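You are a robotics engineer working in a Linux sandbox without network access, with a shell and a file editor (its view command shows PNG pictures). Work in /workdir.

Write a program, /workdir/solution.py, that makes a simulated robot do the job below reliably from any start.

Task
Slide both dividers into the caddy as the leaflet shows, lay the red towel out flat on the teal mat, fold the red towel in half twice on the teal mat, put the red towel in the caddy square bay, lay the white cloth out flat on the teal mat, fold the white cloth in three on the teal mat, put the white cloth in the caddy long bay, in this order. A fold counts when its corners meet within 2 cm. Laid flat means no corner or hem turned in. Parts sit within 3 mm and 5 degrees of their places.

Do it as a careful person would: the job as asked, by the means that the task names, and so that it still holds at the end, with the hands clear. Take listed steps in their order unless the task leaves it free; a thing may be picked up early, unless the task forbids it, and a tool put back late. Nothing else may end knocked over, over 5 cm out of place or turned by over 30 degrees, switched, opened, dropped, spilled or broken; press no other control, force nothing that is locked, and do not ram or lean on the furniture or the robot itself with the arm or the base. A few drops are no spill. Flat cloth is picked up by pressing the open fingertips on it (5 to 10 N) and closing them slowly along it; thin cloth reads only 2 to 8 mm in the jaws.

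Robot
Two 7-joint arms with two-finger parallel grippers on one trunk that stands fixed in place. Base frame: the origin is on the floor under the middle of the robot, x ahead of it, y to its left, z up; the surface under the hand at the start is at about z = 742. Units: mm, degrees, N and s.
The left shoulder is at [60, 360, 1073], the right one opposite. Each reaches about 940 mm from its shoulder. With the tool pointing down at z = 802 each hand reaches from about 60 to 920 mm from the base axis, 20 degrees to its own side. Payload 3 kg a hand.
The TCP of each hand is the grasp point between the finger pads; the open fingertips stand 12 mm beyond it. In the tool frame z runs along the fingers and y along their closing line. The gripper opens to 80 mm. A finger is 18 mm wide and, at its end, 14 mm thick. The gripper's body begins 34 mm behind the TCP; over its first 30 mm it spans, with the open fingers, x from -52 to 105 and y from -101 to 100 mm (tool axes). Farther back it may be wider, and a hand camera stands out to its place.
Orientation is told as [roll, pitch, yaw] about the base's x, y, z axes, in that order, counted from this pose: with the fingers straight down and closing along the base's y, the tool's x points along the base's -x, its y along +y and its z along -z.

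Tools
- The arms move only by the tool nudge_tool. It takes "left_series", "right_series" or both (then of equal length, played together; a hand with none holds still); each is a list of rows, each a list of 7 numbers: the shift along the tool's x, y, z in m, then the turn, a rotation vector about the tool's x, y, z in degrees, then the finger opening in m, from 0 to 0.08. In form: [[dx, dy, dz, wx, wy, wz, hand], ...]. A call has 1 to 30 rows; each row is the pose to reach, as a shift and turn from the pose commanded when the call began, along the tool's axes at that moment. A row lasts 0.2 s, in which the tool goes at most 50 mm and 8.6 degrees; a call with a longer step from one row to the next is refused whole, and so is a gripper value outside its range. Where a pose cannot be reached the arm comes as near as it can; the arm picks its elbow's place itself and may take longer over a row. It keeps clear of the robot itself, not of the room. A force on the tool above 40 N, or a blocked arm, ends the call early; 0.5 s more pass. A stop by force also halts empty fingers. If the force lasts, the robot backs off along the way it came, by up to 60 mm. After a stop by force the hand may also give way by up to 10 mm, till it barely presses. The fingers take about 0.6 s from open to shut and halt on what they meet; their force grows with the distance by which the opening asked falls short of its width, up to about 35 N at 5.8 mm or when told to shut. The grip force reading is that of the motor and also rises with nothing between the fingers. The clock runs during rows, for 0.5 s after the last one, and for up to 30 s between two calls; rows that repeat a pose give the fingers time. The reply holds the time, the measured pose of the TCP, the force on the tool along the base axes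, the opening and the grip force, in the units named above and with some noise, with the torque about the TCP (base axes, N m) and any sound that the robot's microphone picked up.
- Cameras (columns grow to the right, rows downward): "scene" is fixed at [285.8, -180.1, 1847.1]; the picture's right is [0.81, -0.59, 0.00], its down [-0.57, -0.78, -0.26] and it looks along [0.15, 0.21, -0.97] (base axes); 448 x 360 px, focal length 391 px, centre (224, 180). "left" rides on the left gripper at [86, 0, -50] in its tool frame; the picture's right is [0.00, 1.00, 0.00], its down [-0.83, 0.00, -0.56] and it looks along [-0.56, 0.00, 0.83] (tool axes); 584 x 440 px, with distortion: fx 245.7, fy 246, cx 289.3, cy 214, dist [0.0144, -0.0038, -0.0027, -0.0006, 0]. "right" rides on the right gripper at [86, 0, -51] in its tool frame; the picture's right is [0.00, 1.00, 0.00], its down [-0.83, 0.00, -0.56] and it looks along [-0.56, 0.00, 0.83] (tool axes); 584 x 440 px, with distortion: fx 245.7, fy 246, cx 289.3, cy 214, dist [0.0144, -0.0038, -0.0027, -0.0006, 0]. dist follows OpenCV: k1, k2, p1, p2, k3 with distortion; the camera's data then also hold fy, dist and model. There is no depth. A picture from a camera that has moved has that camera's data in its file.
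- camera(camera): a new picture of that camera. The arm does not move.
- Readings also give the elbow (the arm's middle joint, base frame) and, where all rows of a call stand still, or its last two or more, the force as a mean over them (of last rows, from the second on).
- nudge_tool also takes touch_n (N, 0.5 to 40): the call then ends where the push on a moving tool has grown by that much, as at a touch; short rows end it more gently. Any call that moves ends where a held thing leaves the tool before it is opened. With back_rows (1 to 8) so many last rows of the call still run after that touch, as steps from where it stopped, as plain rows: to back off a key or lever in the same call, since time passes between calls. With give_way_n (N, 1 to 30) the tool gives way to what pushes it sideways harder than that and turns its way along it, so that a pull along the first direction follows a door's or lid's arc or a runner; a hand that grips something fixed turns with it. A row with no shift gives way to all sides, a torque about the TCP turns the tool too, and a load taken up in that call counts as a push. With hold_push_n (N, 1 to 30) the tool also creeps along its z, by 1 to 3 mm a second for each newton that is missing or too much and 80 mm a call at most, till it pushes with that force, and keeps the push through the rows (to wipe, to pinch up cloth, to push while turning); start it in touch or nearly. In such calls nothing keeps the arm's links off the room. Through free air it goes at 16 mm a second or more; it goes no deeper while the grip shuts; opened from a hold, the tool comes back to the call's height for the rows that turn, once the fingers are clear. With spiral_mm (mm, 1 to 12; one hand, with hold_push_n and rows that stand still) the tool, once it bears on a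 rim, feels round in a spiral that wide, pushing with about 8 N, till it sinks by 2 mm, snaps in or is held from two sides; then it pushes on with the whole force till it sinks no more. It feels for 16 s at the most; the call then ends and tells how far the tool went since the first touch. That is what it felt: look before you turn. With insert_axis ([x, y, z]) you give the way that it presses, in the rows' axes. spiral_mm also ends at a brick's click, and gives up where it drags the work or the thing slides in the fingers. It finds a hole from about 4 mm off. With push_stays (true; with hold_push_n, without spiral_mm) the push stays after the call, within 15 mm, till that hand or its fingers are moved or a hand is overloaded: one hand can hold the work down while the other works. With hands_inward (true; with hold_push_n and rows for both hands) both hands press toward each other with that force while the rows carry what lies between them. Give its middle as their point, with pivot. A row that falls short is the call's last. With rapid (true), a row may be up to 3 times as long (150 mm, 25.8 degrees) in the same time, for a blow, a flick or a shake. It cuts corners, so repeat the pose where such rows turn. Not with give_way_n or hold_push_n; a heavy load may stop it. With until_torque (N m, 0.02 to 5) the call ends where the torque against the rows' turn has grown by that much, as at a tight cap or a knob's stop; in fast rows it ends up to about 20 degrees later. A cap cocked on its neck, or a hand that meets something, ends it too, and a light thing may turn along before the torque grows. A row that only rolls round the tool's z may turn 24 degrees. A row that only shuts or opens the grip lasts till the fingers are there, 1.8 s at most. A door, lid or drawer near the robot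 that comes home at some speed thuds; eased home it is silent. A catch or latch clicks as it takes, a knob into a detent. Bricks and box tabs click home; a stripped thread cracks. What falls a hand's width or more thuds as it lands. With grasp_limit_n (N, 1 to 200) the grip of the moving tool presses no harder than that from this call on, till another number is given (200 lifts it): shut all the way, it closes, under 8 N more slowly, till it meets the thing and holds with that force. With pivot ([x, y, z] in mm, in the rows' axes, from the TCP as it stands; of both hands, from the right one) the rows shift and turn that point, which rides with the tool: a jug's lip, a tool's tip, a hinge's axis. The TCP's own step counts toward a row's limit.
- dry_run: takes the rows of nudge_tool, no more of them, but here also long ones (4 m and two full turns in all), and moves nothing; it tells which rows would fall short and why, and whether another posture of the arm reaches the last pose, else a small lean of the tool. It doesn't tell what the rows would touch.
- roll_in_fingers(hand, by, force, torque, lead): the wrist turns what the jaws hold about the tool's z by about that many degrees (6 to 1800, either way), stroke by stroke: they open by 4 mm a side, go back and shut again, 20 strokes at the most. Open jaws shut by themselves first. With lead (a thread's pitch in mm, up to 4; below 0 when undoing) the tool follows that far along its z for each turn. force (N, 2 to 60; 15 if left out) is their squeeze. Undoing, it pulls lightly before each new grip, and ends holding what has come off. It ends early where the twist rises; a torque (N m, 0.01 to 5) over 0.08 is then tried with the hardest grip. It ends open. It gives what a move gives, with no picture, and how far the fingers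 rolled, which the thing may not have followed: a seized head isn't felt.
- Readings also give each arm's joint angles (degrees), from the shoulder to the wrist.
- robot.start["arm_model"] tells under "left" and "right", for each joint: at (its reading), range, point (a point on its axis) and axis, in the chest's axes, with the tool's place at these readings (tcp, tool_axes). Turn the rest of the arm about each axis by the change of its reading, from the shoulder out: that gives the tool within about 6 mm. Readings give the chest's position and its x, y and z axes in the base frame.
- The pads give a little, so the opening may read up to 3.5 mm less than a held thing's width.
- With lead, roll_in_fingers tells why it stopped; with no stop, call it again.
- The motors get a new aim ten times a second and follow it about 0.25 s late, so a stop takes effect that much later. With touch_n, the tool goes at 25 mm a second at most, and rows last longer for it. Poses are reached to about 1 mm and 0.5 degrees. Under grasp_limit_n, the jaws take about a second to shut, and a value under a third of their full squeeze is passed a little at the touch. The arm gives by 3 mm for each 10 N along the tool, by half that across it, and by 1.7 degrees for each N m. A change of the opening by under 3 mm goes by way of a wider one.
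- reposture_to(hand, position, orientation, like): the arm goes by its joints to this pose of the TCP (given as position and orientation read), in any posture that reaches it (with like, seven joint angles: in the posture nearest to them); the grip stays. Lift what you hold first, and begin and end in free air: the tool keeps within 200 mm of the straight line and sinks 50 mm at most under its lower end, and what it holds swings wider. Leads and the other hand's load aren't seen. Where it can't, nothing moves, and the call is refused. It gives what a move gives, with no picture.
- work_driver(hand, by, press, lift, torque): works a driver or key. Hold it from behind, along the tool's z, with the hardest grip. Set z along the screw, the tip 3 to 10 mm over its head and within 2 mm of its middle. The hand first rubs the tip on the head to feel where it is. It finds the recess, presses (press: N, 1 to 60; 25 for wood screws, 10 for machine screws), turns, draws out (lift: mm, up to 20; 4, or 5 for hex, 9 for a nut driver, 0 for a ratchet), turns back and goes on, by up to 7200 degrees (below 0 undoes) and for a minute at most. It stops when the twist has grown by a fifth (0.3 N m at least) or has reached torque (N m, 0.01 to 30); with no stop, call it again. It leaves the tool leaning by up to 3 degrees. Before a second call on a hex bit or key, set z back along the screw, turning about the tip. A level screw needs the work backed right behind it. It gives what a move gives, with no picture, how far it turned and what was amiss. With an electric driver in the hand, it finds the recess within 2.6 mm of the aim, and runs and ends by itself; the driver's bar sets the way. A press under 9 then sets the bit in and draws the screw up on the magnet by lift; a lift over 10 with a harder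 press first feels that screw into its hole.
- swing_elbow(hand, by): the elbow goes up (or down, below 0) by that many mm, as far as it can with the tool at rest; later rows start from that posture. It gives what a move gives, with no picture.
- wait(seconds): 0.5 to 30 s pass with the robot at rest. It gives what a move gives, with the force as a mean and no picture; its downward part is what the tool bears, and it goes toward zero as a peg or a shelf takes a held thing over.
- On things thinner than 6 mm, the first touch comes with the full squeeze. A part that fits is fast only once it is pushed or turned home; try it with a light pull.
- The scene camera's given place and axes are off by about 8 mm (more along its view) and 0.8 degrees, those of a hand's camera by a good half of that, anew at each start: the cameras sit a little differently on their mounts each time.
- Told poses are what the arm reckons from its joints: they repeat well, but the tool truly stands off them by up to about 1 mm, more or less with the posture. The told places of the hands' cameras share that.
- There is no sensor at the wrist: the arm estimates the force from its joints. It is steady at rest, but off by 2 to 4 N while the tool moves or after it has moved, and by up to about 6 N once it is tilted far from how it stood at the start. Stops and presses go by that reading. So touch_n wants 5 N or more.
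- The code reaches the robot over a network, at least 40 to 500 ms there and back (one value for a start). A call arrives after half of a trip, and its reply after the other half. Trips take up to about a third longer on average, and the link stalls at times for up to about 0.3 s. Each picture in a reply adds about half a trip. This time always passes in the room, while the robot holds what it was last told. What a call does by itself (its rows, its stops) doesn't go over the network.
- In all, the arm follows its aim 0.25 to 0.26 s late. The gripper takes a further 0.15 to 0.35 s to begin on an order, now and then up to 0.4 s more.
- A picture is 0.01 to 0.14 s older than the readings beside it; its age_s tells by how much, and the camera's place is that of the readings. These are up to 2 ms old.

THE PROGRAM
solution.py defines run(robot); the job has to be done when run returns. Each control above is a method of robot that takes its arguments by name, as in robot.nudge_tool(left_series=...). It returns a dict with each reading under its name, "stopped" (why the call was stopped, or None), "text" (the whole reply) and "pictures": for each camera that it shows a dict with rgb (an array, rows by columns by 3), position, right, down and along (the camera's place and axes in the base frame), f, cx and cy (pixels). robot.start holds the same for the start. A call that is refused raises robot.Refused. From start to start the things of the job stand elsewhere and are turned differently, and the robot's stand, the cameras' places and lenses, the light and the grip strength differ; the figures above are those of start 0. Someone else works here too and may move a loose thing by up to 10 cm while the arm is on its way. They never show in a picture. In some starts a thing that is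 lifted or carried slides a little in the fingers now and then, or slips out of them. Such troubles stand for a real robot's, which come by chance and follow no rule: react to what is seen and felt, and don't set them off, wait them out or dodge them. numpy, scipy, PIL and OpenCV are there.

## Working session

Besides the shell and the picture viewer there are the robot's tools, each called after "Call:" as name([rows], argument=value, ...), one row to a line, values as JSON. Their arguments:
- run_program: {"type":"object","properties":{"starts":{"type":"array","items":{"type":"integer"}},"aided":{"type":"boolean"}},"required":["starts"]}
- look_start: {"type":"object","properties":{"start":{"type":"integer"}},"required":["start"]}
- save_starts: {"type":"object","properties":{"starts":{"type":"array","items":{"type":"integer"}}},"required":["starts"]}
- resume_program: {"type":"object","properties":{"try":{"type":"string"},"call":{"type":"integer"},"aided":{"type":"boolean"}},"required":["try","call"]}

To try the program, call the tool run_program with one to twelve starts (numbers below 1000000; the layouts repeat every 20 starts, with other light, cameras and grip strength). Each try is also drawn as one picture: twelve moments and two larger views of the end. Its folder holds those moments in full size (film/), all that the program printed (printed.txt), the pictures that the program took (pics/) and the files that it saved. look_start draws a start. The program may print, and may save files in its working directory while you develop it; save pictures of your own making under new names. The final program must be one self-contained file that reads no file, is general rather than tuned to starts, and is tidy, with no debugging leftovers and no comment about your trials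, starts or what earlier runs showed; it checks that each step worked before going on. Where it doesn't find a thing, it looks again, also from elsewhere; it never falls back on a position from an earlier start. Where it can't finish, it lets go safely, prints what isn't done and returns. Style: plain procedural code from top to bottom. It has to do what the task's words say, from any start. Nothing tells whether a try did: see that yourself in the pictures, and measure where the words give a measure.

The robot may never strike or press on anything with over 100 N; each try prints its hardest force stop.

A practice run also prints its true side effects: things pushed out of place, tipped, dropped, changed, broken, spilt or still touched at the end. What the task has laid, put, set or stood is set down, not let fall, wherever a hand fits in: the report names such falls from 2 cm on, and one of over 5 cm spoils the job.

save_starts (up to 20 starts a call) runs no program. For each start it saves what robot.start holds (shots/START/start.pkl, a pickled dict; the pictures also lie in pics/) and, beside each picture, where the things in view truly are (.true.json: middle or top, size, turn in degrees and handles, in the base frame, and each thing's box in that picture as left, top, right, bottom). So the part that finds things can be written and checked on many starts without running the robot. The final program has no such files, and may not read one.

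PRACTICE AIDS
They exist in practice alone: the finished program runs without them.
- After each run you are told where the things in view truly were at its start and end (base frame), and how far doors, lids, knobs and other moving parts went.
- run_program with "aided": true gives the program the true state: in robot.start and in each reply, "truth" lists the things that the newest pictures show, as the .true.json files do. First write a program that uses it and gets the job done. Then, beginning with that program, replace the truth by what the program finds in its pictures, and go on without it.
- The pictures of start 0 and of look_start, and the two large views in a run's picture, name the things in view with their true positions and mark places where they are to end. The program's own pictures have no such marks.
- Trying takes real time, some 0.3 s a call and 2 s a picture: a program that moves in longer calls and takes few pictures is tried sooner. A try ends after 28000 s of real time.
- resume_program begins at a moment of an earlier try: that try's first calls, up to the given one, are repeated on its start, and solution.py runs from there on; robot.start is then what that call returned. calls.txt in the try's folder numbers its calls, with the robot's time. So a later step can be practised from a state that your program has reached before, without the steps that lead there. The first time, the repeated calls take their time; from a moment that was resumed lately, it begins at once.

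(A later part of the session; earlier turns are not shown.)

Call:
run_program(starts=[0,2,3,4,5,6,7,9,10,11,13,15], aided=true)

```text
start 0: the program ran to its end; ended at 222 s after 87 calls; force stops 0; side effects: none; picture: runs/024_start0/film.png
truly, at the start (base frame, mm): long divider middle [510.0, 476.0, 769.0], turned -90.0 degrees; short divider middle [510.0, 417.0, 769.0], turned -90.0 degrees; red towel middle [449.0, 309.0, 756.0], its own corners [[382.0, 377.0, 753.0], [386.0, 242.0, 742.0], [508.0, 230.0, 749.0], [533.0, 359.0, 741.0]], 31% lying open; teal mat top [525.0, 40.0, 742.0], turned -90.0 degrees; caddy square bay top [457.0, -232.0, 744.0], turned -90.0 degrees; white cloth middle [624.0, 300.0, 755.0], its own corners [[575.0, 381.0, 741.0], [577.0, 242.0, 741.0], [705.0, 211.0, 741.0], [681.0, 391.0, 741.0]], 36% lying open; caddy long bay top [510.0, -382.0, 744.0], turned -90.0 degrees; caddy middle [510.0, -295.0, 760.0], turned -90.0 degrees; leaflet middle [883.0, -29.0, 873.0], turned -98.0 degrees
truly, at the end (base frame, mm): long divider middle [510.0, -316.0, 769.0], turned -90.0 degrees; short divider middle [555.0, -232.0, 769.0], turned -180.0 degrees; red towel middle [514.0, 47.0, 743.0], its own corners [[390.0, 176.0, 755.0], [383.0, -76.0, 743.0], [632.0, -75.0, 748.0], [640.0, 173.0, 745.0]], 100% lying open; teal mat top [525.0, 40.0, 742.0], turned -90.0 degrees; caddy square bay top [457.0, -232.0, 744.0], turned -90.0 degrees; white cloth middle [624.0, 300.0, 755.0], its own corners [[575.0, 381.0, 741.0], [577.0, 242.0, 741.0], [705.0, 211.0, 741.0], [681.0, 391.0, 741.0]], 36% lying open; caddy long bay top [510.0, -382.0, 744.0], turned -90.0 degrees; leaflet middle [883.0,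 -29.0, 873.0], turned -98.0 degrees; caddy middle [510.0, -295.0, 760.0], turned -90.0 degrees
FAILED a hand did not get to its place

start 2: the program ran to its end; ended at 202 s after 89 calls; force stops 0; side effects: none; picture: runs/024_start2/film.png
truly, at the start (base frame, mm): long divider middle [510.0, 476.0, 769.0], turned -90.0 degrees; short divider middle [510.0, 417.0, 769.0], turned -90.0 degrees; red towel middle [449.0, 310.0, 756.0], its own corners [[382.0, 377.0, 753.0], [386.0, 243.0, 742.0], [508.0, 230.0, 749.0], [533.0, 359.0, 741.0]], 31% lying open; teal mat top [525.0, 40.0, 742.0], turned -90.0 degrees; caddy square bay top [458.0, -232.0, 744.0], turned -90.0 degrees; white cloth middle [624.0, 300.0, 755.0], its own corners [[575.0, 381.0, 741.0], [577.0, 242.0, 741.0], [705.0, 212.0, 741.0], [681.0, 391.0, 741.0]], 36% lying open; caddy long bay top [510.0, -382.0, 744.0], turned -90.0 degrees; caddy middle [510.0, -295.0, 760.0], turned -90.0 degrees
truly, at the end (base frame, mm): long divider middle [510.0, -316.0, 769.0], turned -90.0 degrees; short divider middle [555.0, -232.0, 769.0], turned 180.0 degrees; red towel middle [518.0, 47.0, 745.0], its own corners [[396.0, 174.0, 757.0], [393.0, -76.0, 755.0], [636.0, -76.0, 744.0], [627.0, 174.0, 743.0]], 97% lying open; teal mat top [525.0, 40.0, 742.0], turned -90.0 degrees; caddy square bay top [458.0, -232.0, 744.0], turned -90.0 degrees; white cloth middle [624.0, 300.0, 755.0], its own corners [[575.0, 381.0, 741.0], [577.0, 242.0, 741.0], [705.0, 212.0, 741.0], [681.0, 391.0, 741.0]], 36% lying open; caddy long bay top [510.0, -382.0, 744.0], turned -90.0 degrees; leaflet middle [861.0, 28.0, 873.0], turned -104.0 degrees; caddy middle [510.0, -295.0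, 760.0], turned -90.0 degrees
FAILED a hand did not get to its place

start 3: the program ran to its end; ended at 226 s after 108 calls; force stops 0; side effects: none; picture: runs/024_start3/film.png
truly, at the start (base frame, mm): long divider middle [510.0, 476.0, 769.0], turned -90.0 degrees; short divider middle [510.0, 417.0, 769.0], turned -90.0 degrees; red towel middle [449.0, 309.0, 756.0], its own corners [[382.0, 377.0, 753.0], [386.0, 242.0, 742.0], [508.0, 230.0, 749.0], [533.0, 359.0, 741.0]], 31% lying open; teal mat top [525.0, 40.0, 742.0], turned -90.0 degrees; caddy square bay top [457.0, -232.0, 744.0], turned -90.0 degrees; white cloth middle [624.0, 300.0, 755.0], its own corners [[575.0, 381.0, 741.0], [577.0, 242.0, 741.0], [705.0, 211.0, 741.0], [681.0, 391.0, 741.0]], 36% lying open; caddy long bay top [510.0, -382.0, 744.0], turned -90.0 degrees; caddy middle [510.0, -295.0, 760.0], turned -90.0 degrees; leaflet middle [865.0, 2.0, 873.0], turned -102.0 degrees; stock carton middle [915.0, 500.0, 795.0], turned -94.0 degrees
truly, at the end (base frame, mm): long divider middle [511.0, -318.0, 786.0], turned -90.0 degrees; short divider middle [556.0, -232.0, 788.0], turned -180.0 degrees; red towel middle [455.0, -230.0, 776.0], its own corners [[380.0, -163.0, 761.0], [437.0, -227.0, 747.0], [482.0, -311.0, 745.0], [470.0, -204.0, 745.0]], 23% lying open; teal mat top [525.0, 40.0, 742.0], turned -90.0 degrees; caddy square bay top [459.0, -233.0, 744.0], turned -90.0 degrees; white cloth middle [521.0, 48.0, 745.0], its own corners [[393.0, 182.0, 743.0], [404.0, -77.0, 743.0], [624.0, -81.0, 750.0], [643.0, 161.0, 745.0]], 90% lying open; caddy long bay top [512.0, -383.0, 744.0], turned -90.0 degrees; caddy middle [512.0,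 -296.0, 760.0], turned -90.0 degrees; leaflet middle [865.0, 2.0, 873.0], turned -102.0 degrees
FAILED the fingers did not catch the cloth

start 4: the program ran to its end; ended at 210 s after 90 calls; force stops 0; side effects: none; picture: runs/024_start4/film.png
truly, at the start (base frame, mm): long divider middle [510.0, 476.0, 769.0], turned -90.0 degrees; short divider middle [510.0, 417.0, 769.0], turned -90.0 degrees; red towel middle [449.0, 310.0, 756.0], its own corners [[382.0, 377.0, 753.0], [386.0, 243.0, 742.0], [508.0, 230.0, 749.0], [533.0, 359.0, 741.0]], 31% lying open; teal mat top [525.0, 40.0, 742.0], turned -90.0 degrees; caddy square bay top [458.0, -232.0, 744.0], turned -90.0 degrees; white cloth middle [624.0, 300.0, 755.0], its own corners [[575.0, 381.0, 741.0], [577.0, 242.0, 741.0], [705.0, 212.0, 741.0], [681.0, 391.0, 741.0]], 36% lying open; caddy long bay top [510.0, -382.0, 744.0], turned -90.0 degrees; caddy middle [510.0, -295.0, 760.0], turned -90.0 degrees
truly, at the end (base frame, mm): long divider middle [510.0, -315.0, 769.0], turned -90.0 degrees; short divider middle [555.0, -233.0, 769.0], turned 180.0 degrees; red towel middle [523.0, 47.0, 746.0], its own corners [[388.0, 171.0, 755.0], [408.0, -85.0, 758.0], [639.0, -68.0, 743.0], [635.0, 178.0, 743.0]], 93% lying open; teal mat top [525.0, 40.0, 742.0], turned -90.0 degrees; caddy square bay top [458.0, -232.0, 744.0], turned -90.0 degrees; white cloth middle [624.0, 300.0, 755.0], its own corners [[575.0, 381.0, 741.0], [577.0, 242.0, 741.0], [705.0, 212.0, 741.0], [681.0, 391.0, 741.0]], 36% lying open; caddy long bay top [510.0, -382.0, 744.0], turned -90.0 degrees; leaflet middle [881.0, -134.0, 873.0], turned -95.0 degrees; caddy middle [510.0,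 -295.0, 760.0], turned -90.0 degrees
FAILED a hand did not get to its place

start 5: the program ran to its end; ended at 361 s after 163 calls; force stops 2, the hardest at 40 N; side effects: none; picture: runs/024_start5/film.png
truly, at the start (base frame, mm): long divider middle [510.0, 476.0, 769.0], turned -90.0 degrees; short divider middle [510.0, 417.0, 769.0], turned -90.0 degrees; red towel middle [449.0, 310.0, 756.0], its own corners [[382.0, 377.0, 753.0], [386.0, 243.0, 742.0], [508.0, 230.0, 749.0], [533.0, 359.0, 741.0]], 31% lying open; teal mat top [525.0, 40.0, 742.0], turned -90.0 degrees; caddy square bay top [458.0, -232.0, 744.0], turned -90.0 degrees; white cloth middle [624.0, 300.0, 755.0], its own corners [[575.0, 381.0, 741.0], [577.0, 242.0, 741.0], [705.0, 212.0, 741.0], [681.0, 391.0, 741.0]], 36% lying open; caddy long bay top [510.0, -382.0, 744.0], turned -90.0 degrees; caddy middle [510.0, -295.0, 760.0], turned -90.0 degrees; leaflet middle [880.0, 42.0, 873.0], turned -87.0 degrees
truly, at the end (base frame, mm): long divider middle [510.0, -316.0, 769.0], turned -90.0 degrees; short divider middle [555.0, -232.0, 769.0], turned -180.0 degrees; red towel middle [445.0, -230.0, 775.0], its own corners [[409.0, -149.0, 765.0], [438.0, -218.0, 745.0], [456.0, -303.0, 746.0], [476.0, -212.0, 745.0]], 21% lying open; teal mat top [525.0, 40.0, 742.0], turned -90.0 degrees; caddy square bay top [458.0, -232.0, 744.0], turned -90.0 degrees; white cloth middle [518.0, 50.0, 743.0], its own corners [[388.0, 178.0, 745.0], [389.0, -72.0, 743.0], [644.0, -74.0, 743.0], [640.0, 179.0, 743.0]], 99% lying open; caddy long bay top [510.0, -382.0, 744.0], turned -90.0 degrees; caddy middle [510.0, -295.0, 760.0], turned -90.0 degrees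; leaflet middle [880.0, 42.0, 873.0], turned -87.0 degrees
FAILED the white cloth does not lie flat

start 6: the program ran to its end; ended at 214 s after 94 calls; force stops 1, the hardest at 40 N; side effects: wipe towel is still touched; picture: runs/024_start6/film.png
truly, at the start (base frame, mm): long divider middle [510.0, 476.0, 769.0], turned -90.0 degrees; short divider middle [510.0, 417.0, 769.0], turned -90.0 degrees; red towel middle [449.0, 309.0, 756.0], its own corners [[382.0, 377.0, 753.0], [386.0, 242.0, 742.0], [508.0, 230.0, 749.0], [533.0, 359.0, 741.0]], 31% lying open; teal mat top [525.0, 40.0, 742.0], turned -90.0 degrees; caddy square bay top [457.0, -232.0, 744.0], turned -90.0 degrees; white cloth middle [624.0, 300.0, 755.0], its own corners [[575.0, 381.0, 741.0], [577.0, 242.0, 741.0], [705.0, 211.0, 741.0], [681.0, 391.0, 741.0]], 36% lying open; caddy long bay top [510.0, -382.0, 744.0], turned -90.0 degrees; leaflet middle [825.0, 55.0, 873.0], turned -90.0 degrees; caddy middle [510.0, -295.0, 760.0], turned -90.0 degrees
truly, at the end (base frame, mm): long divider middle [510.0, -316.0, 769.0], turned -90.0 degrees; short divider middle [555.0, -233.0, 769.0], turned 180.0 degrees; red towel middle [506.0, 57.0, 760.0], its own corners [[386.0, 159.0, 756.0], [372.0, -30.0, 743.0], [629.0, -41.0, 749.0], [633.0, 146.0, 743.0]], 77% lying open; teal mat top [525.0, 40.0, 742.0], turned -90.0 degrees; caddy square bay top [457.0, -232.0, 744.0], turned -90.0 degrees; white cloth middle [624.0, 300.0, 755.0], its own corners [[575.0, 381.0, 741.0], [577.0, 242.0, 741.0], [705.0, 211.0, 741.0], [681.0, 391.0, 741.0]], 36% lying open; caddy long bay top [510.0, -382.0, 744.0], turned -90.0 degrees; leaflet middle [825.0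, 55.0, 873.0], turned -90.0 degrees; caddy middle [510.0, -295.0, 760.0], turned -90.0 degrees
FAILED stopped in row 4 (left hand): the arm was blocked; the commanded pose is now the measured one

start 7: the program ran to its end; ended at 454 s after 181 calls; force stops 5, the hardest at 40 N; side effects: none; picture: runs/024_start7/film.png
truly, at the start (base frame, mm): long divider middle [510.0, 476.0, 769.0], turned -90.0 degrees; short divider middle [510.0, 417.0, 769.0], turned -90.0 degrees; red towel middle [449.0, 309.0, 756.0], its own corners [[382.0, 377.0, 753.0], [386.0, 242.0, 742.0], [508.0, 230.0, 749.0], [533.0, 359.0, 741.0]], 31% lying open; teal mat top [525.0, 40.0, 742.0], turned -90.0 degrees; caddy square bay top [457.0, -232.0, 744.0], turned -90.0 degrees; white cloth middle [624.0, 300.0, 755.0], its own corners [[575.0, 381.0, 741.0], [577.0, 242.0, 741.0], [705.0, 211.0, 741.0], [681.0, 391.0, 741.0]], 36% lying open; caddy long bay top [510.0, -382.0, 744.0], turned -90.0 degrees; caddy middle [510.0, -295.0, 760.0], turned -90.0 degrees; leaflet middle [831.0, -100.0, 873.0], turned -90.0 degrees
truly, at the end (base frame, mm): long divider middle [510.0, -315.0, 769.0], turned -90.0 degrees; short divider middle [555.0, -232.0, 769.0], turned -180.0 degrees; red towel middle [445.0, -236.0, 772.0], its own corners [[414.0, -150.0, 767.0], [433.0, -219.0, 745.0], [439.0, -291.0, 745.0], [481.0, -188.0, 745.0]], 22% lying open; teal mat top [525.0, 40.0, 742.0], turned -90.0 degrees; caddy square bay top [457.0, -232.0, 744.0], turned -90.0 degrees; white cloth middle [513.0, -384.0, 749.0], its own corners [[393.0, -417.0, 745.0], [640.0, -403.0, 745.0], [633.0, -342.0, 751.0], [397.0, -350.0, 772.0]], 37% lying open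; caddy long bay top [510.0, -382.0, 744.0], turned -90.0 degrees; caddy middle [510.0, -295.0, 760.0], turned -90.0 degrees; leaflet middle [831.0, -100.0, 873.0], turned -90.0 degrees

start 9: the program ran to its end; ended at 332 s after 149 calls; force stops 0; side effects: none; picture: runs/024_start9/film.png
truly, at the start (base frame, mm): long divider middle [510.0, 476.0, 769.0], turned -90.0 degrees; short divider middle [510.0, 417.0, 769.0], turned -90.0 degrees; red towel middle [449.0, 309.0, 756.0], its own corners [[382.0, 377.0, 753.0], [386.0, 242.0, 742.0], [508.0, 230.0, 749.0], [533.0, 359.0, 741.0]], 31% lying open; teal mat top [525.0, 40.0, 742.0], turned -90.0 degrees; caddy square bay top [457.0, -232.0, 744.0], turned -90.0 degrees; white cloth middle [624.0, 300.0, 755.0], its own corners [[575.0, 381.0, 741.0], [577.0, 242.0, 741.0], [705.0, 211.0, 741.0], [681.0, 391.0, 741.0]], 36% lying open; caddy long bay top [510.0, -382.0, 744.0], turned -90.0 degrees; leaflet middle [867.0, -61.0, 873.0], turned -94.0 degrees; caddy middle [510.0, -295.0, 760.0], turned -90.0 degrees
truly, at the end (base frame, mm): long divider middle [510.0, -316.0, 769.0], turned -90.0 degrees; short divider middle [555.0, -233.0, 769.0], turned 180.0 degrees; red towel middle [448.0, -223.0, 773.0], its own corners [[402.0, -155.0, 758.0], [429.0, -219.0, 750.0], [507.0, -251.0, 751.0], [487.0, -197.0, 745.0]], 21% lying open; teal mat top [525.0, 40.0, 742.0], turned -90.0 degrees; caddy square bay top [457.0, -232.0, 744.0], turned -90.0 degrees; white cloth middle [527.0, -418.0, 766.0], its own corners [[559.0, -443.0, 745.0], [649.0, -464.0, 741.0], [600.0, -337.0, 745.0], [390.0, -373.0, 745.0]], 47% lying open; caddy long bay top [510.0, -382.0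, 744.0], turned -90.0 degrees; caddy middle [510.0, -295.0, 760.0], turned -90.0 degrees

start 10: the program ran to its end; ended at 461 s after 198 calls; force stops 5, the hardest at 40 N; side effects: wipe towel is still touched; picture: runs/024_start10/film.png
truly, at the start (base frame, mm): long divider middle [510.0, 476.0, 769.0], turned -90.0 degrees; short divider middle [510.0, 417.0, 769.0], turned -90.0 degrees; red towel middle [449.0, 309.0, 756.0], its own corners [[382.0, 377.0, 753.0], [386.0, 242.0, 742.0], [508.0, 230.0, 749.0], [533.0, 359.0, 741.0]], 31% lying open; teal mat top [525.0, 40.0, 742.0], turned -90.0 degrees; caddy square bay top [457.0, -232.0, 744.0], turned -90.0 degrees; white cloth middle [624.0, 300.0, 755.0], its own corners [[575.0, 381.0, 741.0], [577.0, 242.0, 741.0], [705.0, 211.0, 741.0], [681.0, 391.0, 741.0]], 36% lying open; caddy long bay top [510.0, -382.0, 744.0], turned -90.0 degrees; caddy middle [510.0, -295.0, 760.0], turned -90.0 degrees; stock carton middle [915.0, 500.0, 795.0], turned -94.0 degrees
truly, at the end (base frame, mm): long divider middle [510.0, -315.0, 769.0], turned -90.0 degrees; short divider middle [555.0, -233.0, 769.0], turned -180.0 degrees; red towel middle [397.0, 46.0, 870.0], its own corners [[421.0, 79.0, 801.0], [436.0, 74.0, 798.0], [359.0, 99.0, 826.0], [369.0, 87.0, 810.0]], 14% lying open; teal mat top [525.0, 40.0, 742.0], turned -90.0 degrees; caddy square bay top [457.0, -232.0, 744.0], turned -90.0 degrees; white cloth middle [625.0, 300.0, 754.0], its own corners [[575.0, 381.0, 741.0], [582.0, 244.0, 741.0], [705.0, 209.0, 741.0], [681.0, 392.0, 741.0]], 37% lying open; caddy long bay top [510.0, -382.0, 744.0], turned -90.0 degrees; caddy middle [510.0, -295.0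, 760.0], turned -90.0 degrees; leaflet middle [810.0, -96.0, 873.0], turned -100.0 degrees
red towel: stopped in row 2 (left hand): the arm was blocked; the commanded pose is now the measured one
FAILED the cloth slipped out of the fingers

start 11: the program ran to its end; ended at 350 s after 152 calls; force stops 4, the hardest at 40 N; side effects: none; picture: runs/024_start11/film.png
truly, at the start (base frame, mm): long divider middle [510.0, 476.0, 769.0], turned -90.0 degrees; short divider middle [510.0, 417.0, 769.0], turned -90.0 degrees; red towel middle [449.0, 310.0, 756.0], its own corners [[382.0, 377.0, 753.0], [386.0, 243.0, 742.0], [508.0, 230.0, 749.0], [533.0, 359.0, 741.0]], 31% lying open; teal mat top [525.0, 40.0, 742.0], turned -90.0 degrees; caddy square bay top [458.0, -232.0, 744.0], turned -90.0 degrees; white cloth middle [624.0, 300.0, 755.0], its own corners [[575.0, 381.0, 741.0], [577.0, 242.0, 741.0], [705.0, 212.0, 741.0], [681.0, 391.0, 741.0]], 36% lying open; caddy long bay top [510.0, -382.0, 744.0], turned -90.0 degrees; caddy middle [510.0, -295.0, 760.0], turned -90.0 degrees
truly, at the end (base frame, mm): long divider middle [511.0, -316.0, 769.0], turned -90.0 degrees; short divider middle [556.0, -232.0, 769.0], turned -180.0 degrees; red towel middle [447.0, -225.0, 773.0], its own corners [[427.0, -155.0, 753.0], [424.0, -226.0, 745.0], [491.0, -267.0, 749.0], [466.0, -202.0, 745.0]], 23% lying open; teal mat top [525.0, 40.0, 742.0], turned -90.0 degrees; caddy square bay top [458.0, -232.0, 744.0], turned -90.0 degrees; white cloth middle [506.0, 45.0, 743.0], its own corners [[374.0, 175.0, 743.0], [378.0, -75.0, 743.0], [627.0, -74.0, 743.0], [630.0, 177.0, 743.0]], 100% lying open; caddy long bay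 top [510.0, -382.0, 744.0], turned -90.0 degrees; caddy middle [510.0, -295.0, 760.0], turned -90.0 degrees; leaflet middle [816.0, -131.0, 873.0], turned -101.0 degrees
white cloth: the fingers did not catch the cloth
FAILED the white cloth does not lie flat

start 13: the program ran to its end; ended at 325 s after 158 calls; force stops 4, the hardest at 40 N; side effects: none; picture: runs/024_start13/film.png
truly, at the start (base frame, mm): long divider middle [510.0, 476.0, 769.0], turned -90.0 degrees; short divider middle [510.0, 417.0, 769.0], turned -90.0 degrees; red towel middle [449.0, 310.0, 756.0], its own corners [[382.0, 377.0, 753.0], [386.0, 243.0, 742.0], [508.0, 230.0, 749.0], [533.0, 359.0, 741.0]], 31% lying open; teal mat top [525.0, 40.0, 742.0], turned -90.0 degrees; caddy square bay top [458.0, -232.0, 744.0], turned -90.0 degrees; white cloth middle [624.0, 300.0, 755.0], its own corners [[575.0, 381.0, 741.0], [577.0, 242.0, 741.0], [705.0, 212.0, 741.0], [681.0, 391.0, 741.0]], 36% lying open; caddy long bay top [510.0, -382.0, 744.0], turned -90.0 degrees; leaflet middle [813.0, -125.0, 873.0], turned -96.0 degrees; caddy middle [510.0, -295.0, 760.0], turned -90.0 degrees
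truly, at the end (base frame, mm): long divider middle [511.0, -316.0, 769.0], turned -90.0 degrees; short divider middle [556.0, -232.0, 769.0], turned -180.0 degrees; red towel middle [449.0, -226.0, 774.0], its own corners [[418.0, -148.0, 761.0], [432.0, -227.0, 746.0], [486.0, -300.0, 755.0], [466.0, -197.0, 745.0]], 23% lying open; teal mat top [525.0, 40.0, 742.0], turned -90.0 degrees; caddy square bay top [458.0, -232.0, 744.0], turned -90.0 degrees; white cloth middle [516.0, -367.0, 751.0], its own corners [[402.0, -406.0, 745.0], [618.0, -330.0, 744.0], [636.0, -327.0, 767.0], [394.0, -342.0, 762.0]], 36% lying open; caddy long bay top [510.0, -382.0, 744.0], turned -90.0 degrees; caddy middle [510.0, -295.0, 760.0], turned -90.0 degrees; leaflet middle [813.0, -125.0, 873.0], turned -96.0 degrees

start 15: the program ran to its end; ended at 308 s after 135 calls; force stops 0; side effects: none; picture: runs/024_start15/film.png
truly, at the start (base frame, mm): long divider middle [510.0, 476.0, 769.0], turned -90.0 degrees; short divider middle [510.0, 417.0, 769.0], turned -90.0 degrees; red towel middle [449.0, 310.0, 756.0], its own corners [[382.0, 377.0, 753.0], [386.0, 243.0, 742.0], [508.0, 230.0, 749.0], [533.0, 359.0, 741.0]], 31% lying open; teal mat top [525.0, 40.0, 742.0], turned -90.0 degrees; caddy square bay top [458.0, -232.0, 744.0], turned -90.0 degrees; white cloth middle [624.0, 300.0, 755.0], its own corners [[575.0, 381.0, 741.0], [577.0, 242.0, 741.0], [705.0, 212.0, 741.0], [681.0, 391.0, 741.0]], 36% lying open; caddy long bay top [510.0, -382.0, 744.0], turned -90.0 degrees; leaflet middle [851.0, -3.0, 873.0], turned -96.0 degrees; caddy middle [510.0, -295.0, 760.0], turned -90.0 degrees
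truly, at the end (base frame, mm): long divider middle [511.0, -315.0, 769.0], turned -90.0 degrees; short divider middle [556.0, -231.0, 769.0], turned -180.0 degrees; red towel middle [445.0, -234.0, 774.0], its own corners [[409.0, -162.0, 759.0], [436.0, -219.0, 745.0], [466.0, -299.0, 745.0], [476.0, -194.0, 745.0]], 22% lying open; teal mat top [525.0, 40.0, 742.0], turned -90.0 degrees; caddy square bay top [458.0, -232.0, 744.0], turned -90.0 degrees; white cloth middle [538.0, -403.0, 761.0], its own corners [[586.0, -403.0, 750.0], [667.0, -444.0, 741.0], [620.0, -367.0, 745.0], [380.0, -376.0, 744.0]], 46% lying open; caddy long bay top [510.0, -382.0, 744.0], turned -90.0 degrees; caddy middle [510.0, -295.0, 760.0], turned -90.0 degrees
```

```bash
cd /workdir; S=130 C=9 python3 dev/sheet.py 24; for d in runs/024_*; do echo == $d; grep -v -E "look |swung|felt|calibrated|pinched|put |sides" $d/log.txt | cut -c1-170 | tail -22; done | head -300
```

```text
== runs/024_start0
[164|391]  red towel [[415, 212, 741], [425, -36, 743], [464, -68, 747], [555, 171, 743]] open 63.0 top 767.0
[164|391] LAY [514.6, 166.6] [437.3, -40.9] -20.4 0.3 True
[183|427] raised 2.6 2.4 edge
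[189|447] STOP stopped in row 4 (right hand): the force on the tool changed by as much as was asked; the commanded pose now lies on the
[189|447] gap 220.7
[214|490] CLOTH 7  [514.8, 45.5] -0.5 LxW 261.9 259.8 gap 17.9 area% 94.2
[214|490]  red towel [[390, 176, 755], [383, -76, 743], [632, -75, 748], [640, 173, 745]] open 100.0 top 755.0
[222|497] NOT THERE l: [427.8, 47.3, 931.7] [-0.1, 5.4, -0.2] F[0.2, -0.8, 0.2] w43.6 g0.2 r: [607.0, -21.7, 902.6] [-0.2, 6.0, 3.5] F[0.5, 0.4, 0.9] w44.0 g0.0 
[222|497] {'left': (array([395.85665712,  47.19503992, 863.6       ]), array([[-9.90233478e-01,  8.35823376e-03, -1.39168240e-01],
       [ 8.27689200e-03,  9.99965069e-01,  1.16324131e-03],
       [ 1.39173101e-01, -1.08420217e-19, -9.90268069e-01]]), 44.0), 'right': (array([635.8553472 ,  46.40209621, 863.6       ]), array([[-9.90233478e-01,  8.35823376e-03
       [ 8.27689200e-03,  9.99965069e-01,  1.16324131e-03],
       [ 1.39173101e-01, -1.08420217e-19, -9.90268069e-01]]), 44.0)} time: 221.5
left_position: [427.8, 47.3, 931.7]
left_orientation: [-0.1, 5.4, -0.2]
left_wrist_force: [0.2, -0.8, 0.2]
left_moment: [0.17, 0.13, -0.14]
left_grip_width: 43.6
left_grasp_force: 0.2
left_joint angles: [21.0, 3.2, 18.5, 136.8, 3.5, 44.4, 36.7]
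left_elbow: [140.0, 301.0, 1384.1]
left hand out of reach, approached as far as the arm can: row 1 (row 1: the arm would meet the other arm; sh
== runs/024_start10
[276|650] JOLT l: [415.7, 155.6, 755.3] [2.3, 0.1, -84.9] F[-1.7, 0.4, 2.9] w16.0 g0.1 r: [428.8, -48.4, 755.8] [-2.6, 0.0, 95.4] F[-0.6, -0.3, 1.8] w15.8 g0.0 stopped in
[278|655] JOLT l: [417.1, 155.0, 755.8] [2.6, -0.1, -84.8] F[-0.9, 0.9, -0.7] w4.0 g0.0 r: [430.8, -48.1, 756.1] [-2.5, 0.1, 95.5] F[-1.0, -0.1, 1.8] w4.0 g0.2 stopped in
[281|661] JOLT l: [421.6, 156.6, 755.8] [2.3, 0.2, -84.8] F[-0.4, -1.1, -0.3] w2.1 g9.5 r: [435.6, -49.2, 756.0] [-2.5, 0.1, 95.4] F[1.6, -0.9, 1.8] w2.1 g6.3 stopped in 
[284|667] raised 2.1 2.1 edge
[291|685] STOP stopped in row 5 (right hand): the force on the tool changed by as much as was asked; the commanded pose now lies on the
[291|685] gap 210.9
[314|728] CLOTH 10  [512.2, 39.2] -90.0 LxW 264.0 259.0 gap 12.9 area% 92.7
[314|728]  red towel [[382, 171, 747], [389, -79, 754], [640, -86, 745], [634, 169, 743]] open 98.0 top 757.0
[325|740] elbow left 129.9 54.0 [-5, 13, 45, 140, -7, 36, 46]
[328|743] elbow left 71.5 36.3 [14, 15, 25, 139, -2, 32, 42]
[330|746] elbow left 48.2 48.2 [17, 23, 21, 137, -8, 27, 45]
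[347|802] raised 2.7 2.9 face
[364|838] CLOTH 11 F1 [505.5, 61.9] 0.5 LxW 273.5 136.0 gap 12.9 area% 48.8
[364|838]  red towel [[374, 121, 765], [386, 119, 743], [633, 119, 743], [632, 123, 750]] open 53.0 top 765.0
[364|838] GRIPS [601.8, 109.5] [609.8, 10.3]
[384|870] raised 2.1 edge
[403|922] raised 2.3 edge
[420|963] CLOTH 12 F2 [428.1, 59.9] 3.8 LxW 147.2 137.0 gap 21.2 area% 26.6
[420|963]  red towel [[378, 125, 750], [380, 119, 743], [372, 111, 752], [363, 100, 753]] open 30.0 top 763.0
[420|963] GRIPS [459.7, 115.8] [459.8, 9.2]
[440|1007] raised 3.1 edge
[458|1064] raised 1.3 edge
== runs/024_start11
[208|486] LAY [411.1, 129.7] [429.7, -65.6] 4.4 2.1 True
[221|508] JOLT l: [396.7, 127.5, 756.3] [1.7, 0.0, -85.8] F[0.3, 1.3, 2.1] w19.1 g0.1 r: [413.6, -66.7, 755.3] [-1.9, 0.5, 94.8] F[1.3, 1.1, 1.2] w18.8 g0.0 stopped in ro
[224|517] JOLT l: [402.1, 129.6, 756.6] [2.2, -0.2, -85.7] F[0.3, 1.2, 0.7] w7.6 g0.1 r: [421.6, -66.6, 755.6] [-2.4, 0.0, 94.4] F[0.8, -0.2, 1.7] w6.3 g0.1 stopped in ro
[231|535] raised 0.0 1.0 edge
[236|545] TROUBLE the fingers did not catch the cloth
[236|545]  l: [407.6, 128.4, 836.0] [2.3, -0.1, -85.7] F[2.3, 0.9, -0.7] w28.1 g0.1 r: [426.7, -66.0, 834.2] [-2.2, -0.2, 94.4] F[1.1, 0.2, -1.4] w28.1 g0.0 
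[248|556] CLOTH 10  [527.4, 32.3] -84.6 LxW 256.8 241.9 gap 35.4 area% 80.7
[248|556]  white cloth [[404, 151, 743], [417, -99, 743], [623, -81, 743], [631, 171, 743]] open 85.0 top 772.0
[248|556] LAY [440.5, 136.1] [456.3, -80.3] 3.7 1.4 True
[261|574] JOLT l: [417.7, 134.8, 756.3] [2.2, -0.1, -86.4] F[0.1, -0.1, 1.2] w35.3 g0.1 r: [431.1, -81.2, 755.4] [-1.7, -0.2, 93.6] F[1.8, -1.3, 0.3] w37.6 g0.1 stopped i
[264|586] JOLT l: [435.9, 135.5, 756.3] [2.7, -0.2, -86.3] F[-0.1, 0.2, 0.8] w3.3 g7.2 r: [450.3, -80.3, 755.8] [-2.7, 0.0, 93.8] F[-0.4, -0.3, 1.0] w2.0 g14.5 stopped in
[270|603] raised 3.0 2.0 edge
[278|623] STOP stopped in row 5 (left hand): the force on the tool changed by as much as was asked; the commanded pose now lies on the 
[278|623] gap 218.1
[301|661] CLOTH 11  [492.0, 47.1] 3.2 LxW 257.5 256.3 gap 27.5 area% 87.2
[301|661]  white cloth [[368, 169, 743], [378, -75, 744], [627, -57, 743], [586, 181, 743]] open 92.0 top 760.0
[301|661] LAY [553.1, 159.4] [589.3, -45.9] 9.9 1.4 True
[319|688] raised 1.7 1.7 edge
[326|706] STOP stopped in row 6 (left hand): the force on the tool changed by as much as was asked; the commanded pose now lies on the 
[326|706] gap 225.1
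[349|748] CLOTH 12  [504.2, 44.3] -89.8 LxW 263.5 260.5 gap 17.0 area% 94.7
[349|748]  white cloth [[374, 175, 743], [378, -75, 743], [627, -74, 743], [630, 177, 743]] open 100.0 top 754.0
== runs/024_start13
[170|393] raised 2.3 edge
[177|420] STOP stopped in row 10 (left hand): the force on the tool changed by as much as was asked; the commanded pose now lies on the
[177|420] gap 207.8
[197|463] CLOTH 9  [509.3, 51.3] -89.8 LxW 258.5 253.5 gap 11.8 area% 87.9
[197|463]  white cloth [[382, 181, 743], [383, -76, 743], [637, -67, 749], [631, 170, 743]] open 95.0 top 763.0
[197|463] LAY [419.1, 165.1] [420.0, -59.0] 0.3 -0.9 True
[209|482] JOLT l: [408.6, 165.3, 755.8] [2.2, -0.1, -89.5] F[2.9, 0.5, 1.9] w12.0 g0.1 r: [409.2, -58.6, 755.5] [-2.4, -0.1, 90.4] F[0.3, -0.9, 3.2] w12.4 g1.5 stopped in
[211|490] JOLT l: [414.3, 165.1, 755.3] [2.3, -0.1, -90.0] F[-1.9, -0.2, 4.7] w2.1 g31.7 r: [416.1, -58.4, 755.5] [-2.4, 0.0, 90.4] F[0.3, -1.5, 3.1] w1.8 g20.8 stopped i
[213|494] JOLT l: [417.7, 164.8, 755.4] [2.3, -0.1, -90.0] F[-0.3, -0.4, 4.3] w4.4 g0.1 r: [417.7, -59.1, 755.6] [-2.4, 0.0, 90.4] F[-0.2, -2.6, 2.3] w3.7 g0.4 stopped in
[215|502] JOLT l: [417.7, 165.0, 756.4] [2.5, -0.2, -89.6] F[1.1, -0.6, 1.4] w1.8 g44.9 r: [419.4, -58.6, 755.9] [-2.4, 0.0, 90.4] F[-0.7, -2.0, -0.6] w1.6 g45.2 stopped 
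[220|515] raised 1.8 1.6 edge
[225|530] STOP stopped in row 4 (right hand): the force on the tool changed by as much as was asked; the commanded pose now lies on the
[225|530] gap 218.8
[245|564] CLOTH 10  [502.4, 39.6] -89.5 LxW 259.2 254.0 gap 15.7 area% 89.5
[245|564]  white cloth [[375, 166, 743], [384, -78, 743], [627, -78, 753], [611, 168, 743]] open 95.0 top 766.0
[265|604] raised 2.3 2.1 face
[281|635] CLOTH 12 F1 [429.5, 40.4] -89.7 LxW 261.1 96.5 gap 19.8 area% 33.0
[281|635]  white cloth [[387, 172, 743], [390, -74, 742], [456, -87, 761], [466, 164, 745]] open 37.0 top 762.0
[300|674] raised 3.0 edge
[304|689]  white cloth [[421, -11, 1015], [439, -1, 822], [531, -7, 844], [442, -3, 1063]] open 10.0 top 1063.0
[325|766] CLOTH 13 END [510.0, -382.0]
[325|766]  white cloth [[402, -406, 745], [618, -330, 744], [636, -327, 767], [394, -342, 762]] open 36.0 top 772.0
== runs/024_start15
[102|187] raised 7.4 face
[116|233] CLOTH 6  [639.1, 305.2] 78.5 LxW 176.3 165.3 gap 50.2 area% 31.8
[116|233]  white cloth [[575, 381, 741], [577, 242, 741], [705, 212, 741], [681, 391, 741]] open 36.0 top 792.0
[116|233] FETCH [633.2, 291.8] [-131.9, -46.9] left
[133|292] raised 11.2 face
[147|327] CLOTH 8  [508.7, 266.3] -77.4 LxW 204.5 154.6 gap 51.9 area% 32.1
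[147|327]  white cloth [[470, 365, 741], [475, 211, 741], [607, 184, 743], [557, 354, 741]] open 36.0 top 786.0
[147|327] LAY [527.2, 325.0] [567.4, 188.2] 16.4 1.3 True
[167|368] raised 1.9 edge
[183|427] raised 2.2 edge
[191|453] STOP stopped in row 12 (right hand): the force on the tool changed by as much as was asked; the commanded pose now lies on th
[191|453] gap 213.0
[213|495] CLOTH 9  [513.3, 51.4] -2.7 LxW 256.7 256.2 gap 11.0 area% 90.1
[213|495]  white cloth [[390, 186, 743], [384, -68, 743], [636, -79, 747], [635, 169, 743]] open 96.0 top 758.0
[226|511] JOLT l: [555.3, 155.1, 757.2] [0.0, 8.0, -92.5] F[-2.3, -0.3, -1.4] w31.4 g0.2 r: [551.6, -55.3, 756.2] [0.0, 6.4, 87.4] F[0.0, 0.7, 1.4] w31.0 g0.3 stopped in 
[238|545] raised 1.9 2.2 face
[256|577] CLOTH 11 F1 [437.0, 54.1] 85.8 LxW 260.4 98.1 gap 17.1 area% 32.9
[256|577]  white cloth [[407, 188, 743], [405, -71, 743], [464, -75, 759], [481, 176, 744]] open 37.0 top 759.0
[276|609] raised 12.2 edge
[281|623]  white cloth [[445, 38, 859], [397, -21, 763], [440, 42, 871], [434, 35, 1062]] open 20.0 top 1078.0
[307|671] CLOTH 12 END [510.0, -382.0]
[307|671]  white cloth [[586, -403, 750], [667, -444, 741], [620, -367, 745], [380, -376, 744]] open 46.0 top 801.0
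== runs/024_start2
[151|319]  red towel [[400, 198, 743], [387, -35, 743], [484, -71, 747], [558, 176, 743]] open 66.0 top 769.0
[151|319] LAY [519.4, 169.5] [454.3, -45.7] -16.5 0.3 True
[167|354] raised 2.9 2.5 edge
[173|375] STOP stopped in row 4 (right hand): the force on the tool changed by as much as was asked; the commanded pose now lies on the
[173|375] gap 226.1
[196|423] CLOTH 7  [514.6, 45.6] -89.3 LxW 264.4 249.9 gap 10.5 area% 91.7
[196|423]  red towel [[396, 174, 757], [393, -76, 755], [636, -76, 744], [627, 174, 743]] open 97.0 top 758.0
[202|430] NOT THERE l: [426.9, 47.0, 932.1] [0.0, 5.0, 0.3] F[-1.0, -0.9, 0.7] w43.9 g0.0 r: [605.8, -20.2, 903.5] [-0.1, 5.9, 4.5] F[-1.2, 0.4, -0.5] w43.6 g0.1 
[202|430] {'left': (array([394.70556183,  46.5519938 , 864.3       ]), array([[-9.90185173e-01, -1.29388589e-02, -1.39161451e-01],
       [-1.28129388e-02,  9.99916289e-01, -1.80074111e-03],
       [ 1.39173101e-01,  1.08420217e-19, -9.90268069e-01]]), 44.0), 'right': (array([634.70429803,  47.33085292, 864.3       ]), array([[-9.90185173e-01, -1.29388589e-02
       [-1.28129388e-02,  9.99916289e-01, -1.80074111e-03],
       [ 1.39173101e-01,  1.08420217e-19, -9.90268069e-01]]), 44.0)} time: 202.1
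left_position: [426.9, 47.0, 932.1]
left_orientation: [0.0, 5.0, 0.3]
left_wrist_force: [-1.0, -0.9, 0.7]
left_moment: [0.15, -0.06, 0.06]
left_grip_width: 43.9
left_grasp_force: 0.0
left_joint angles: [20.7, 2.9, 19.0, 137.1, 3.3, 44.0, 37.5]
left_elbow: [139.1, 302.1, 1384.8]
left hand out of reach, approached as far as the arm can: row 1 (row 1: the arm would meet the other arm; sho
== runs/024_start3
[0|0] white {'push': 9, 'rounds': 5, 'shake': 1, 'inset': 16, 'bite': (34, 34, 40, 42), 'roll': (2.4, 2.9, 3.0, 3.6), 'tilt': 20, 'over': 12, 'prefer': 0.0, 'lead': 13.0,
[22|27] STOP stopped in row 9 (left hand): the force on the tool changed by as much as was asked; the commanded pose now lies on the 
[40|49] elbow left 40.6 18.4 [44, 56, 9, 63, -9, 60, -35]
[47|60] STOP stopped in row 7 (left hand): the force on the tool changed by as much as was asked; the commanded pose now lies on the 
[56|69] STOP stopped in row 9 (left hand): the force on the tool changed by as much as was asked; the commanded pose now lies on the 
[91|151] raised 6.1 face
[106|192] CLOTH 6  [639.1, 306.0] 78.5 LxW 178.4 167.5 gap 50.8 area% 32.9
[106|192]  white cloth [[575, 381, 741], [577, 242, 741], [705, 211, 741], [681, 391, 741]] open 36.0 top 792.0
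[106|193] FETCH [633.6, 292.1] [-132.0, -46.8] left
[128|261] raised 2.9 face
[140|296] CLOTH 8  [510.9, 271.9] -10.2 LxW 205.2 181.7 gap 60.0 area% 35.2
[140|296]  white cloth [[446, 358, 741], [466, 204, 741], [599, 174, 743], [559, 357, 741]] open 39.0 top 781.0
[140|296] LAY [530.3, 332.4] [560.0, 183.2] 11.7 1.7 True
[159|341] raised 2.0 edge
[174|401] raised 2.0 edge
[182|433] STOP stopped in row 11 (left hand): the force on the tool changed by as much as was asked; the commanded pose now lies on the
[182|433] gap 217.2
[203|481] CLOTH 9  [510.1, 49.7] -1.9 LxW 259.5 255.2 gap 10.7 area% 90.1
[203|481]  white cloth [[384, 180, 743], [386, -74, 743], [634, -79, 747], [640, 163, 747]] open 94.0 top 762.0
[216|504] JOLT l: [558.2, 155.0, 756.9] [0.6, 7.8, -91.9] F[1.9, -1.8, 0.0] w4.0 g0.0 r: [547.8, -49.6, 756.5] [0.1, 6.6, 88.5] F[0.1, 0.9, 0.7] w4.9 g0.0 stopped in row 
[222|522] raised 0.0 2.0 face
== runs/024_start4
[155|343] LAY [516.5, 149.0] [449.9, -46.8] -17.7 3.4 True
[164|353] elbow left 46.4 46.4 [6, 28, 16, 128, -16, 27, -71]
[174|387] raised 2.5 3.0 edge
[180|411] STOP stopped in row 6 (left hand): the force on the tool changed by as much as was asked; the commanded pose now lies on the 
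[180|411] gap 221.1
[203|463] CLOTH 7  [516.7, 46.1] -87.1 LxW 262.2 247.1 gap 8.4 area% 88.5
[203|463]  red towel [[388, 171, 755], [408, -85, 758], [639, -68, 743], [635, 178, 743]] open 93.0 top 763.0
[210|471] NOT THERE l: [428.1, 41.6, 932.8] [-0.2, 5.2, 2.1] F[2.0, 0.3, 0.7] w43.5 g0.1 r: [604.6, -19.2, 905.7] [0.2, 5.8, 6.4] F[0.3, -0.3, 0.5] w44.2 g0.1 
[210|471] {'left': (array([395.54085815,  40.2769471 , 864.6       ]), array([[-9.88963732e-01, -5.13086218e-02, -1.38989788e-01],
       [-5.08092899e-02,  9.98682845e-01, -7.14078001e-03],
       [ 1.39173101e-01, -4.33680869e-19, -9.90268069e-01]]), 44.0), 'right': (array([635.23158827,  52.45700837, 864.6       ]), array([[-9.88963732e-01, -5.13086218e-02
       [-5.08092899e-02,  9.98682845e-01, -7.14078001e-03],
       [ 1.39173101e-01, -4.33680869e-19, -9.90268069e-01]]), 44.0)} time: 210.3
left_position: [428.1, 41.6, 932.8]
left_orientation: [-0.2, 5.2, 2.1]
left_wrist_force: [2.0, 0.3, 0.7]
left_moment: [0.01, 0.16, -0.05]
left_grip_width: 43.5
left_grasp_force: 0.1
left_joint angles: [21.6, 3.5, 18.4, 136.3, 3.6, 44.2, 39.5]
left_elbow: [141.1, 300.0, 1384.1]
left hand out of reach, approached as far as the arm can: row 2 (row 2: the arm would meet the other arm; shor
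== runs/024_start5
[191|424] gap 214.7
[214|467] CLOTH 9  [513.8, 54.6] -87.3 LxW 259.8 250.0 gap 18.2 area% 86.0
[214|467]  white cloth [[385, 180, 743], [395, -77, 743], [639, -60, 748], [637, 170, 743]] open 92.0 top 765.0
[214|467] LAY [420.8, 164.8] [430.9, -60.3] 2.8 -0.6 True
[226|485] JOLT l: [410.3, 164.8, 755.3] [2.1, -0.1, -87.1] F[-2.4, 2.2, 8.7] w12.2 g0.9 r: [421.5, -60.7, 755.7] [-2.2, 0.0, 92.6] F[-0.2, 0.5, 1.4] w11.2 g0.1 stopped in
[229|493] JOLT l: [416.1, 163.9, 756.8] [2.3, -0.2, -87.4] F[1.0, -1.6, 0.0] w2.0 g16.2 r: [426.8, -60.2, 756.1] [-2.3, 0.1, 92.6] F[1.0, 1.1, -0.2] w2.2 g6.8 stopped in 
[235|509] raised 2.0 2.0 edge
[241|527] STOP stopped in row 4 (right hand): the force on the tool changed by as much as was asked; the commanded pose now lies on the
[241|527] gap 219.7
[263|561] CLOTH 10  [499.2, 46.9] 3.2 LxW 260.7 251.1 gap 29.1 area% 85.9
[263|561]  white cloth [[366, 167, 744], [385, -75, 743], [600, -73, 749], [617, 174, 743]] open 90.0 top 766.0
[263|561] FETCH [549.5, 27.2] [-3.5, 49.9] left
[283|592] raised 2.0 face
[293|608] CLOTH 11  [502.9, 62.7] 6.4 LxW 245.3 233.6 gap 42.4 area% 67.5
[293|608]  white cloth [[373, 166, 751], [416, -63, 743], [599, -24, 744], [617, 169, 743]] open 72.0 top 772.0
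[293|608] LAY [579.1, 156.1] [565.9, -3.6] -4.8 5.0 True
[314|639] raised 2.5 edge
[331|679] raised 2.2 edge
[338|703] STOP stopped in row 10 (left hand): the force on the tool changed by as much as was asked; the commanded pose now lies on the
[338|703] gap 213.5
[360|751] CLOTH 12  [516.9, 48.5] -89.3 LxW 259.8 258.8 gap 10.7 area% 94.0
[360|751]  white cloth [[388, 178, 745], [389, -72, 743], [644, -74, 743], [640, 179, 743]] open 99.0 top 752.0
== runs/024_start6
[37|45] elbow left 44.8 31.6 [39, 58, 16, 61, -16, 61, -33]
[55|66] STOP stopped in row 8 (left hand): the force on the tool passed its limit at 40 N (the readings are from after the stop); the
[76|95] CLOTH 5  [448.0, 310.1] -3.5 LxW 159.1 154.4 gap 24.2 area% 28.6
[76|95]  red towel [[382, 377, 753], [386, 242, 742], [508, 230, 749], [533, 359, 741]] open 31.0 top 790.0
[76|95] LAY [417.1, 364.5] [421.7, 259.2] 2.0 8.1 False
[90|128] JOLT l: [418.9, 366.1, 756.0] [0.6, 0.4, -87.7] F[-1.0, 0.0, 0.6] w6.0 g0.4 r: [423.2, 261.5, 756.2] [-0.7, -12.8, 92.2] F[-0.1, 1.3, 3.5] w6.0 g1.0 stopped in r
[97|158] raised 2.7 3.0 face
[104|187] elbow left 106.0 44.0 [-98, 8, 112, 137, -11, 46, -67]
[108|203] elbow left 107.4 70.0 [-20, 22, 46, 105, -18, 60, -57]
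[112|222] STOP stopped in row 19 (right hand): the force on the tool changed by as much as was asked; the commanded pose now lies on th
[112|222] gap 227.9
[140|306] CLOTH 6  [444.6, 69.4] 80.3 LxW 270.5 189.0 gap 33.9 area% 63.2
[140|306]  red towel [[406, 211, 741], [441, -38, 743], [492, -76, 748], [557, 172, 743]] open 67.0 top 762.0
[140|306] LAY [519.9, 163.7] [460.4, -51.4] -15.0 0.7 True
[149|316] elbow left 43.2 43.3 [5, 27, 15, 129, -15, 27, -71]
[158|348] raised 2.4 2.4 edge
[164|367] STOP stopped in row 3 (right hand): the force on the tool changed by as much as was asked; the commanded pose now lies on the
[164|367] gap 219.2
[186|416] CLOTH 7  [508.6, 57.5] -6.2 LxW 262.8 260.0 gap 20.4 area% 94.0
[186|416]  red towel [[396, 198, 757], [379, -55, 743], [623, -78, 752], [633, 173, 743]] open 99.0 top 757.0
[210|478] raised 2.7 2.7 face
[214|491] STOP stopped in row 4 (left hand): the arm was blocked; the commanded pose is now the measured one
== runs/024_start7
[264|585] JOLT l: [420.7, 157.6, 755.9] [2.3, 0.0, -88.4] F[-3.2, 0.6, 8.2] w2.0 g7.1 r: [430.0, -50.4, 755.5] [-2.5, -0.1, 92.0] F[-1.0, 1.1, 1.8] w2.3 g10.5 stopped in 
[270|599] raised 2.0 2.3 edge
[277|617] STOP stopped in row 4 (right hand): the force on the tool changed by as much as was asked; the commanded pose now lies on the
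[277|617] gap 208.4
[302|659] CLOTH 10  [512.5, 33.9] -3.2 LxW 270.2 258.3 gap 21.9 area% 90.2
[302|659]  white cloth [[388, 166, 757], [386, -70, 743], [625, -83, 743], [632, 152, 751]] open 95.0 top 764.0
[302|659] LAY [599.7, 137.5] [584.1, -78.7] -3.2 6.0 True
[310|665] elbow left 65.1 35.4 [4, 28, 16, 113, -10, 42, -66]
[313|668] elbow left 41.8 41.8 [7, 37, 13, 110, -13, 35, -63]
[324|691] raised 2.0 2.3 edge
[331|712] STOP stopped in row 4 (left hand): the force on the tool changed by as much as was asked; the commanded pose now lies on the 
[331|712] gap 216.8
[357|759] CLOTH 11  [510.0, 52.2] 88.1 LxW 262.0 253.8 gap 15.6 area% 91.7
[357|759]  white cloth [[386, 185, 743], [388, -63, 743], [626, -67, 743], [635, 175, 749]] open 94.0 top 759.0
[366|770] elbow left 41.5 41.3 [9, 28, 12, 126, -26, 31, -48]
[378|805] raised 2.0 2.0 face
[399|857] CLOTH 13 F1 [443.7, 56.5] 87.1 LxW 267.6 100.1 gap 19.9 area% 34.3
[399|857]  white cloth [[409, 191, 743], [406, -63, 742], [477, -63, 747], [485, 178, 758]] open 37.0 top 761.0
[423|907] raised 3.2 edge
[428|928]  white cloth [[406, 19, 1041], [441, 48, 822], [482, -7, 829], [469, -3, 1073]] open 7.0 top 1073.0
[453|1000] CLOTH 14 END [510.0, -382.0]
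[453|1000]  white cloth [[393, -417, 745], [640, -403, 745], [633, -342, 751], [397, -350, 772]] open 37.0 top 772.0
== runs/024_start9
[113|219] FETCH [633.6, 292.2] [-131.8, -47.3] left
[131|274] raised 9.8 face
[143|306] CLOTH 8  [519.1, 267.5] 2.0 LxW 190.2 160.6 gap 63.6 area% 32.2
[143|306]  white cloth [[421, 344, 741], [495, 223, 743], [617, 193, 744], [545, 352, 741]] open 36.0 top 786.0
[143|306] FETCH [526.9, 246.1] [-47.9, -14.3] left
[164|374] raised 2.0 face
[176|404] CLOTH 10  [470.9, 259.5] -71.6 LxW 219.6 151.0 gap 53.8 area% 33.5
[176|404]  white cloth [[401, 354, 741], [459, 213, 743], [577, 179, 743], [525, 337, 741]] open 37.0 top 783.0
[176|404] LAY [493.5, 308.8] [537.5, 182.8] 18.0 1.7 True
[197|446] raised 2.2 edge
[213|506] raised 2.2 edge
[221|534] STOP stopped in row 13 (left hand): the force on the tool changed by as much as was asked; the commanded pose now lies on the
[221|534] gap 212.5
[242|572] CLOTH 11  [514.2, 53.2] 89.0 LxW 260.6 257.3 gap 11.5 area% 90.6
[242|572]  white cloth [[386, 185, 743], [388, -66, 743], [634, -75, 744], [637, 177, 743]] open 97.0 top 758.0
[264|614] raised 2.3 2.3 face
[282|648] CLOTH 13 F1 [443.2, 56.3] 88.8 LxW 263.2 98.7 gap 19.5 area% 32.9
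[282|648]  white cloth [[403, 190, 743], [405, -69, 743], [478, -71, 745], [476, 183, 746]] open 36.0 top 760.0
[302|682] raised 11.7 edge
[306|696]  white cloth [[431, 30, 862], [403, -28, 769], [441, 33, 869], [434, 35, 1068]] open 20.0 top 1084.0
[332|754] CLOTH 14 END [510.0, -382.0]
[332|754]  white cloth [[559, -443, 745], [649, -464, 741], [600, -337, 745], [390, -373, 745]] open 47.0 top 797.0
```

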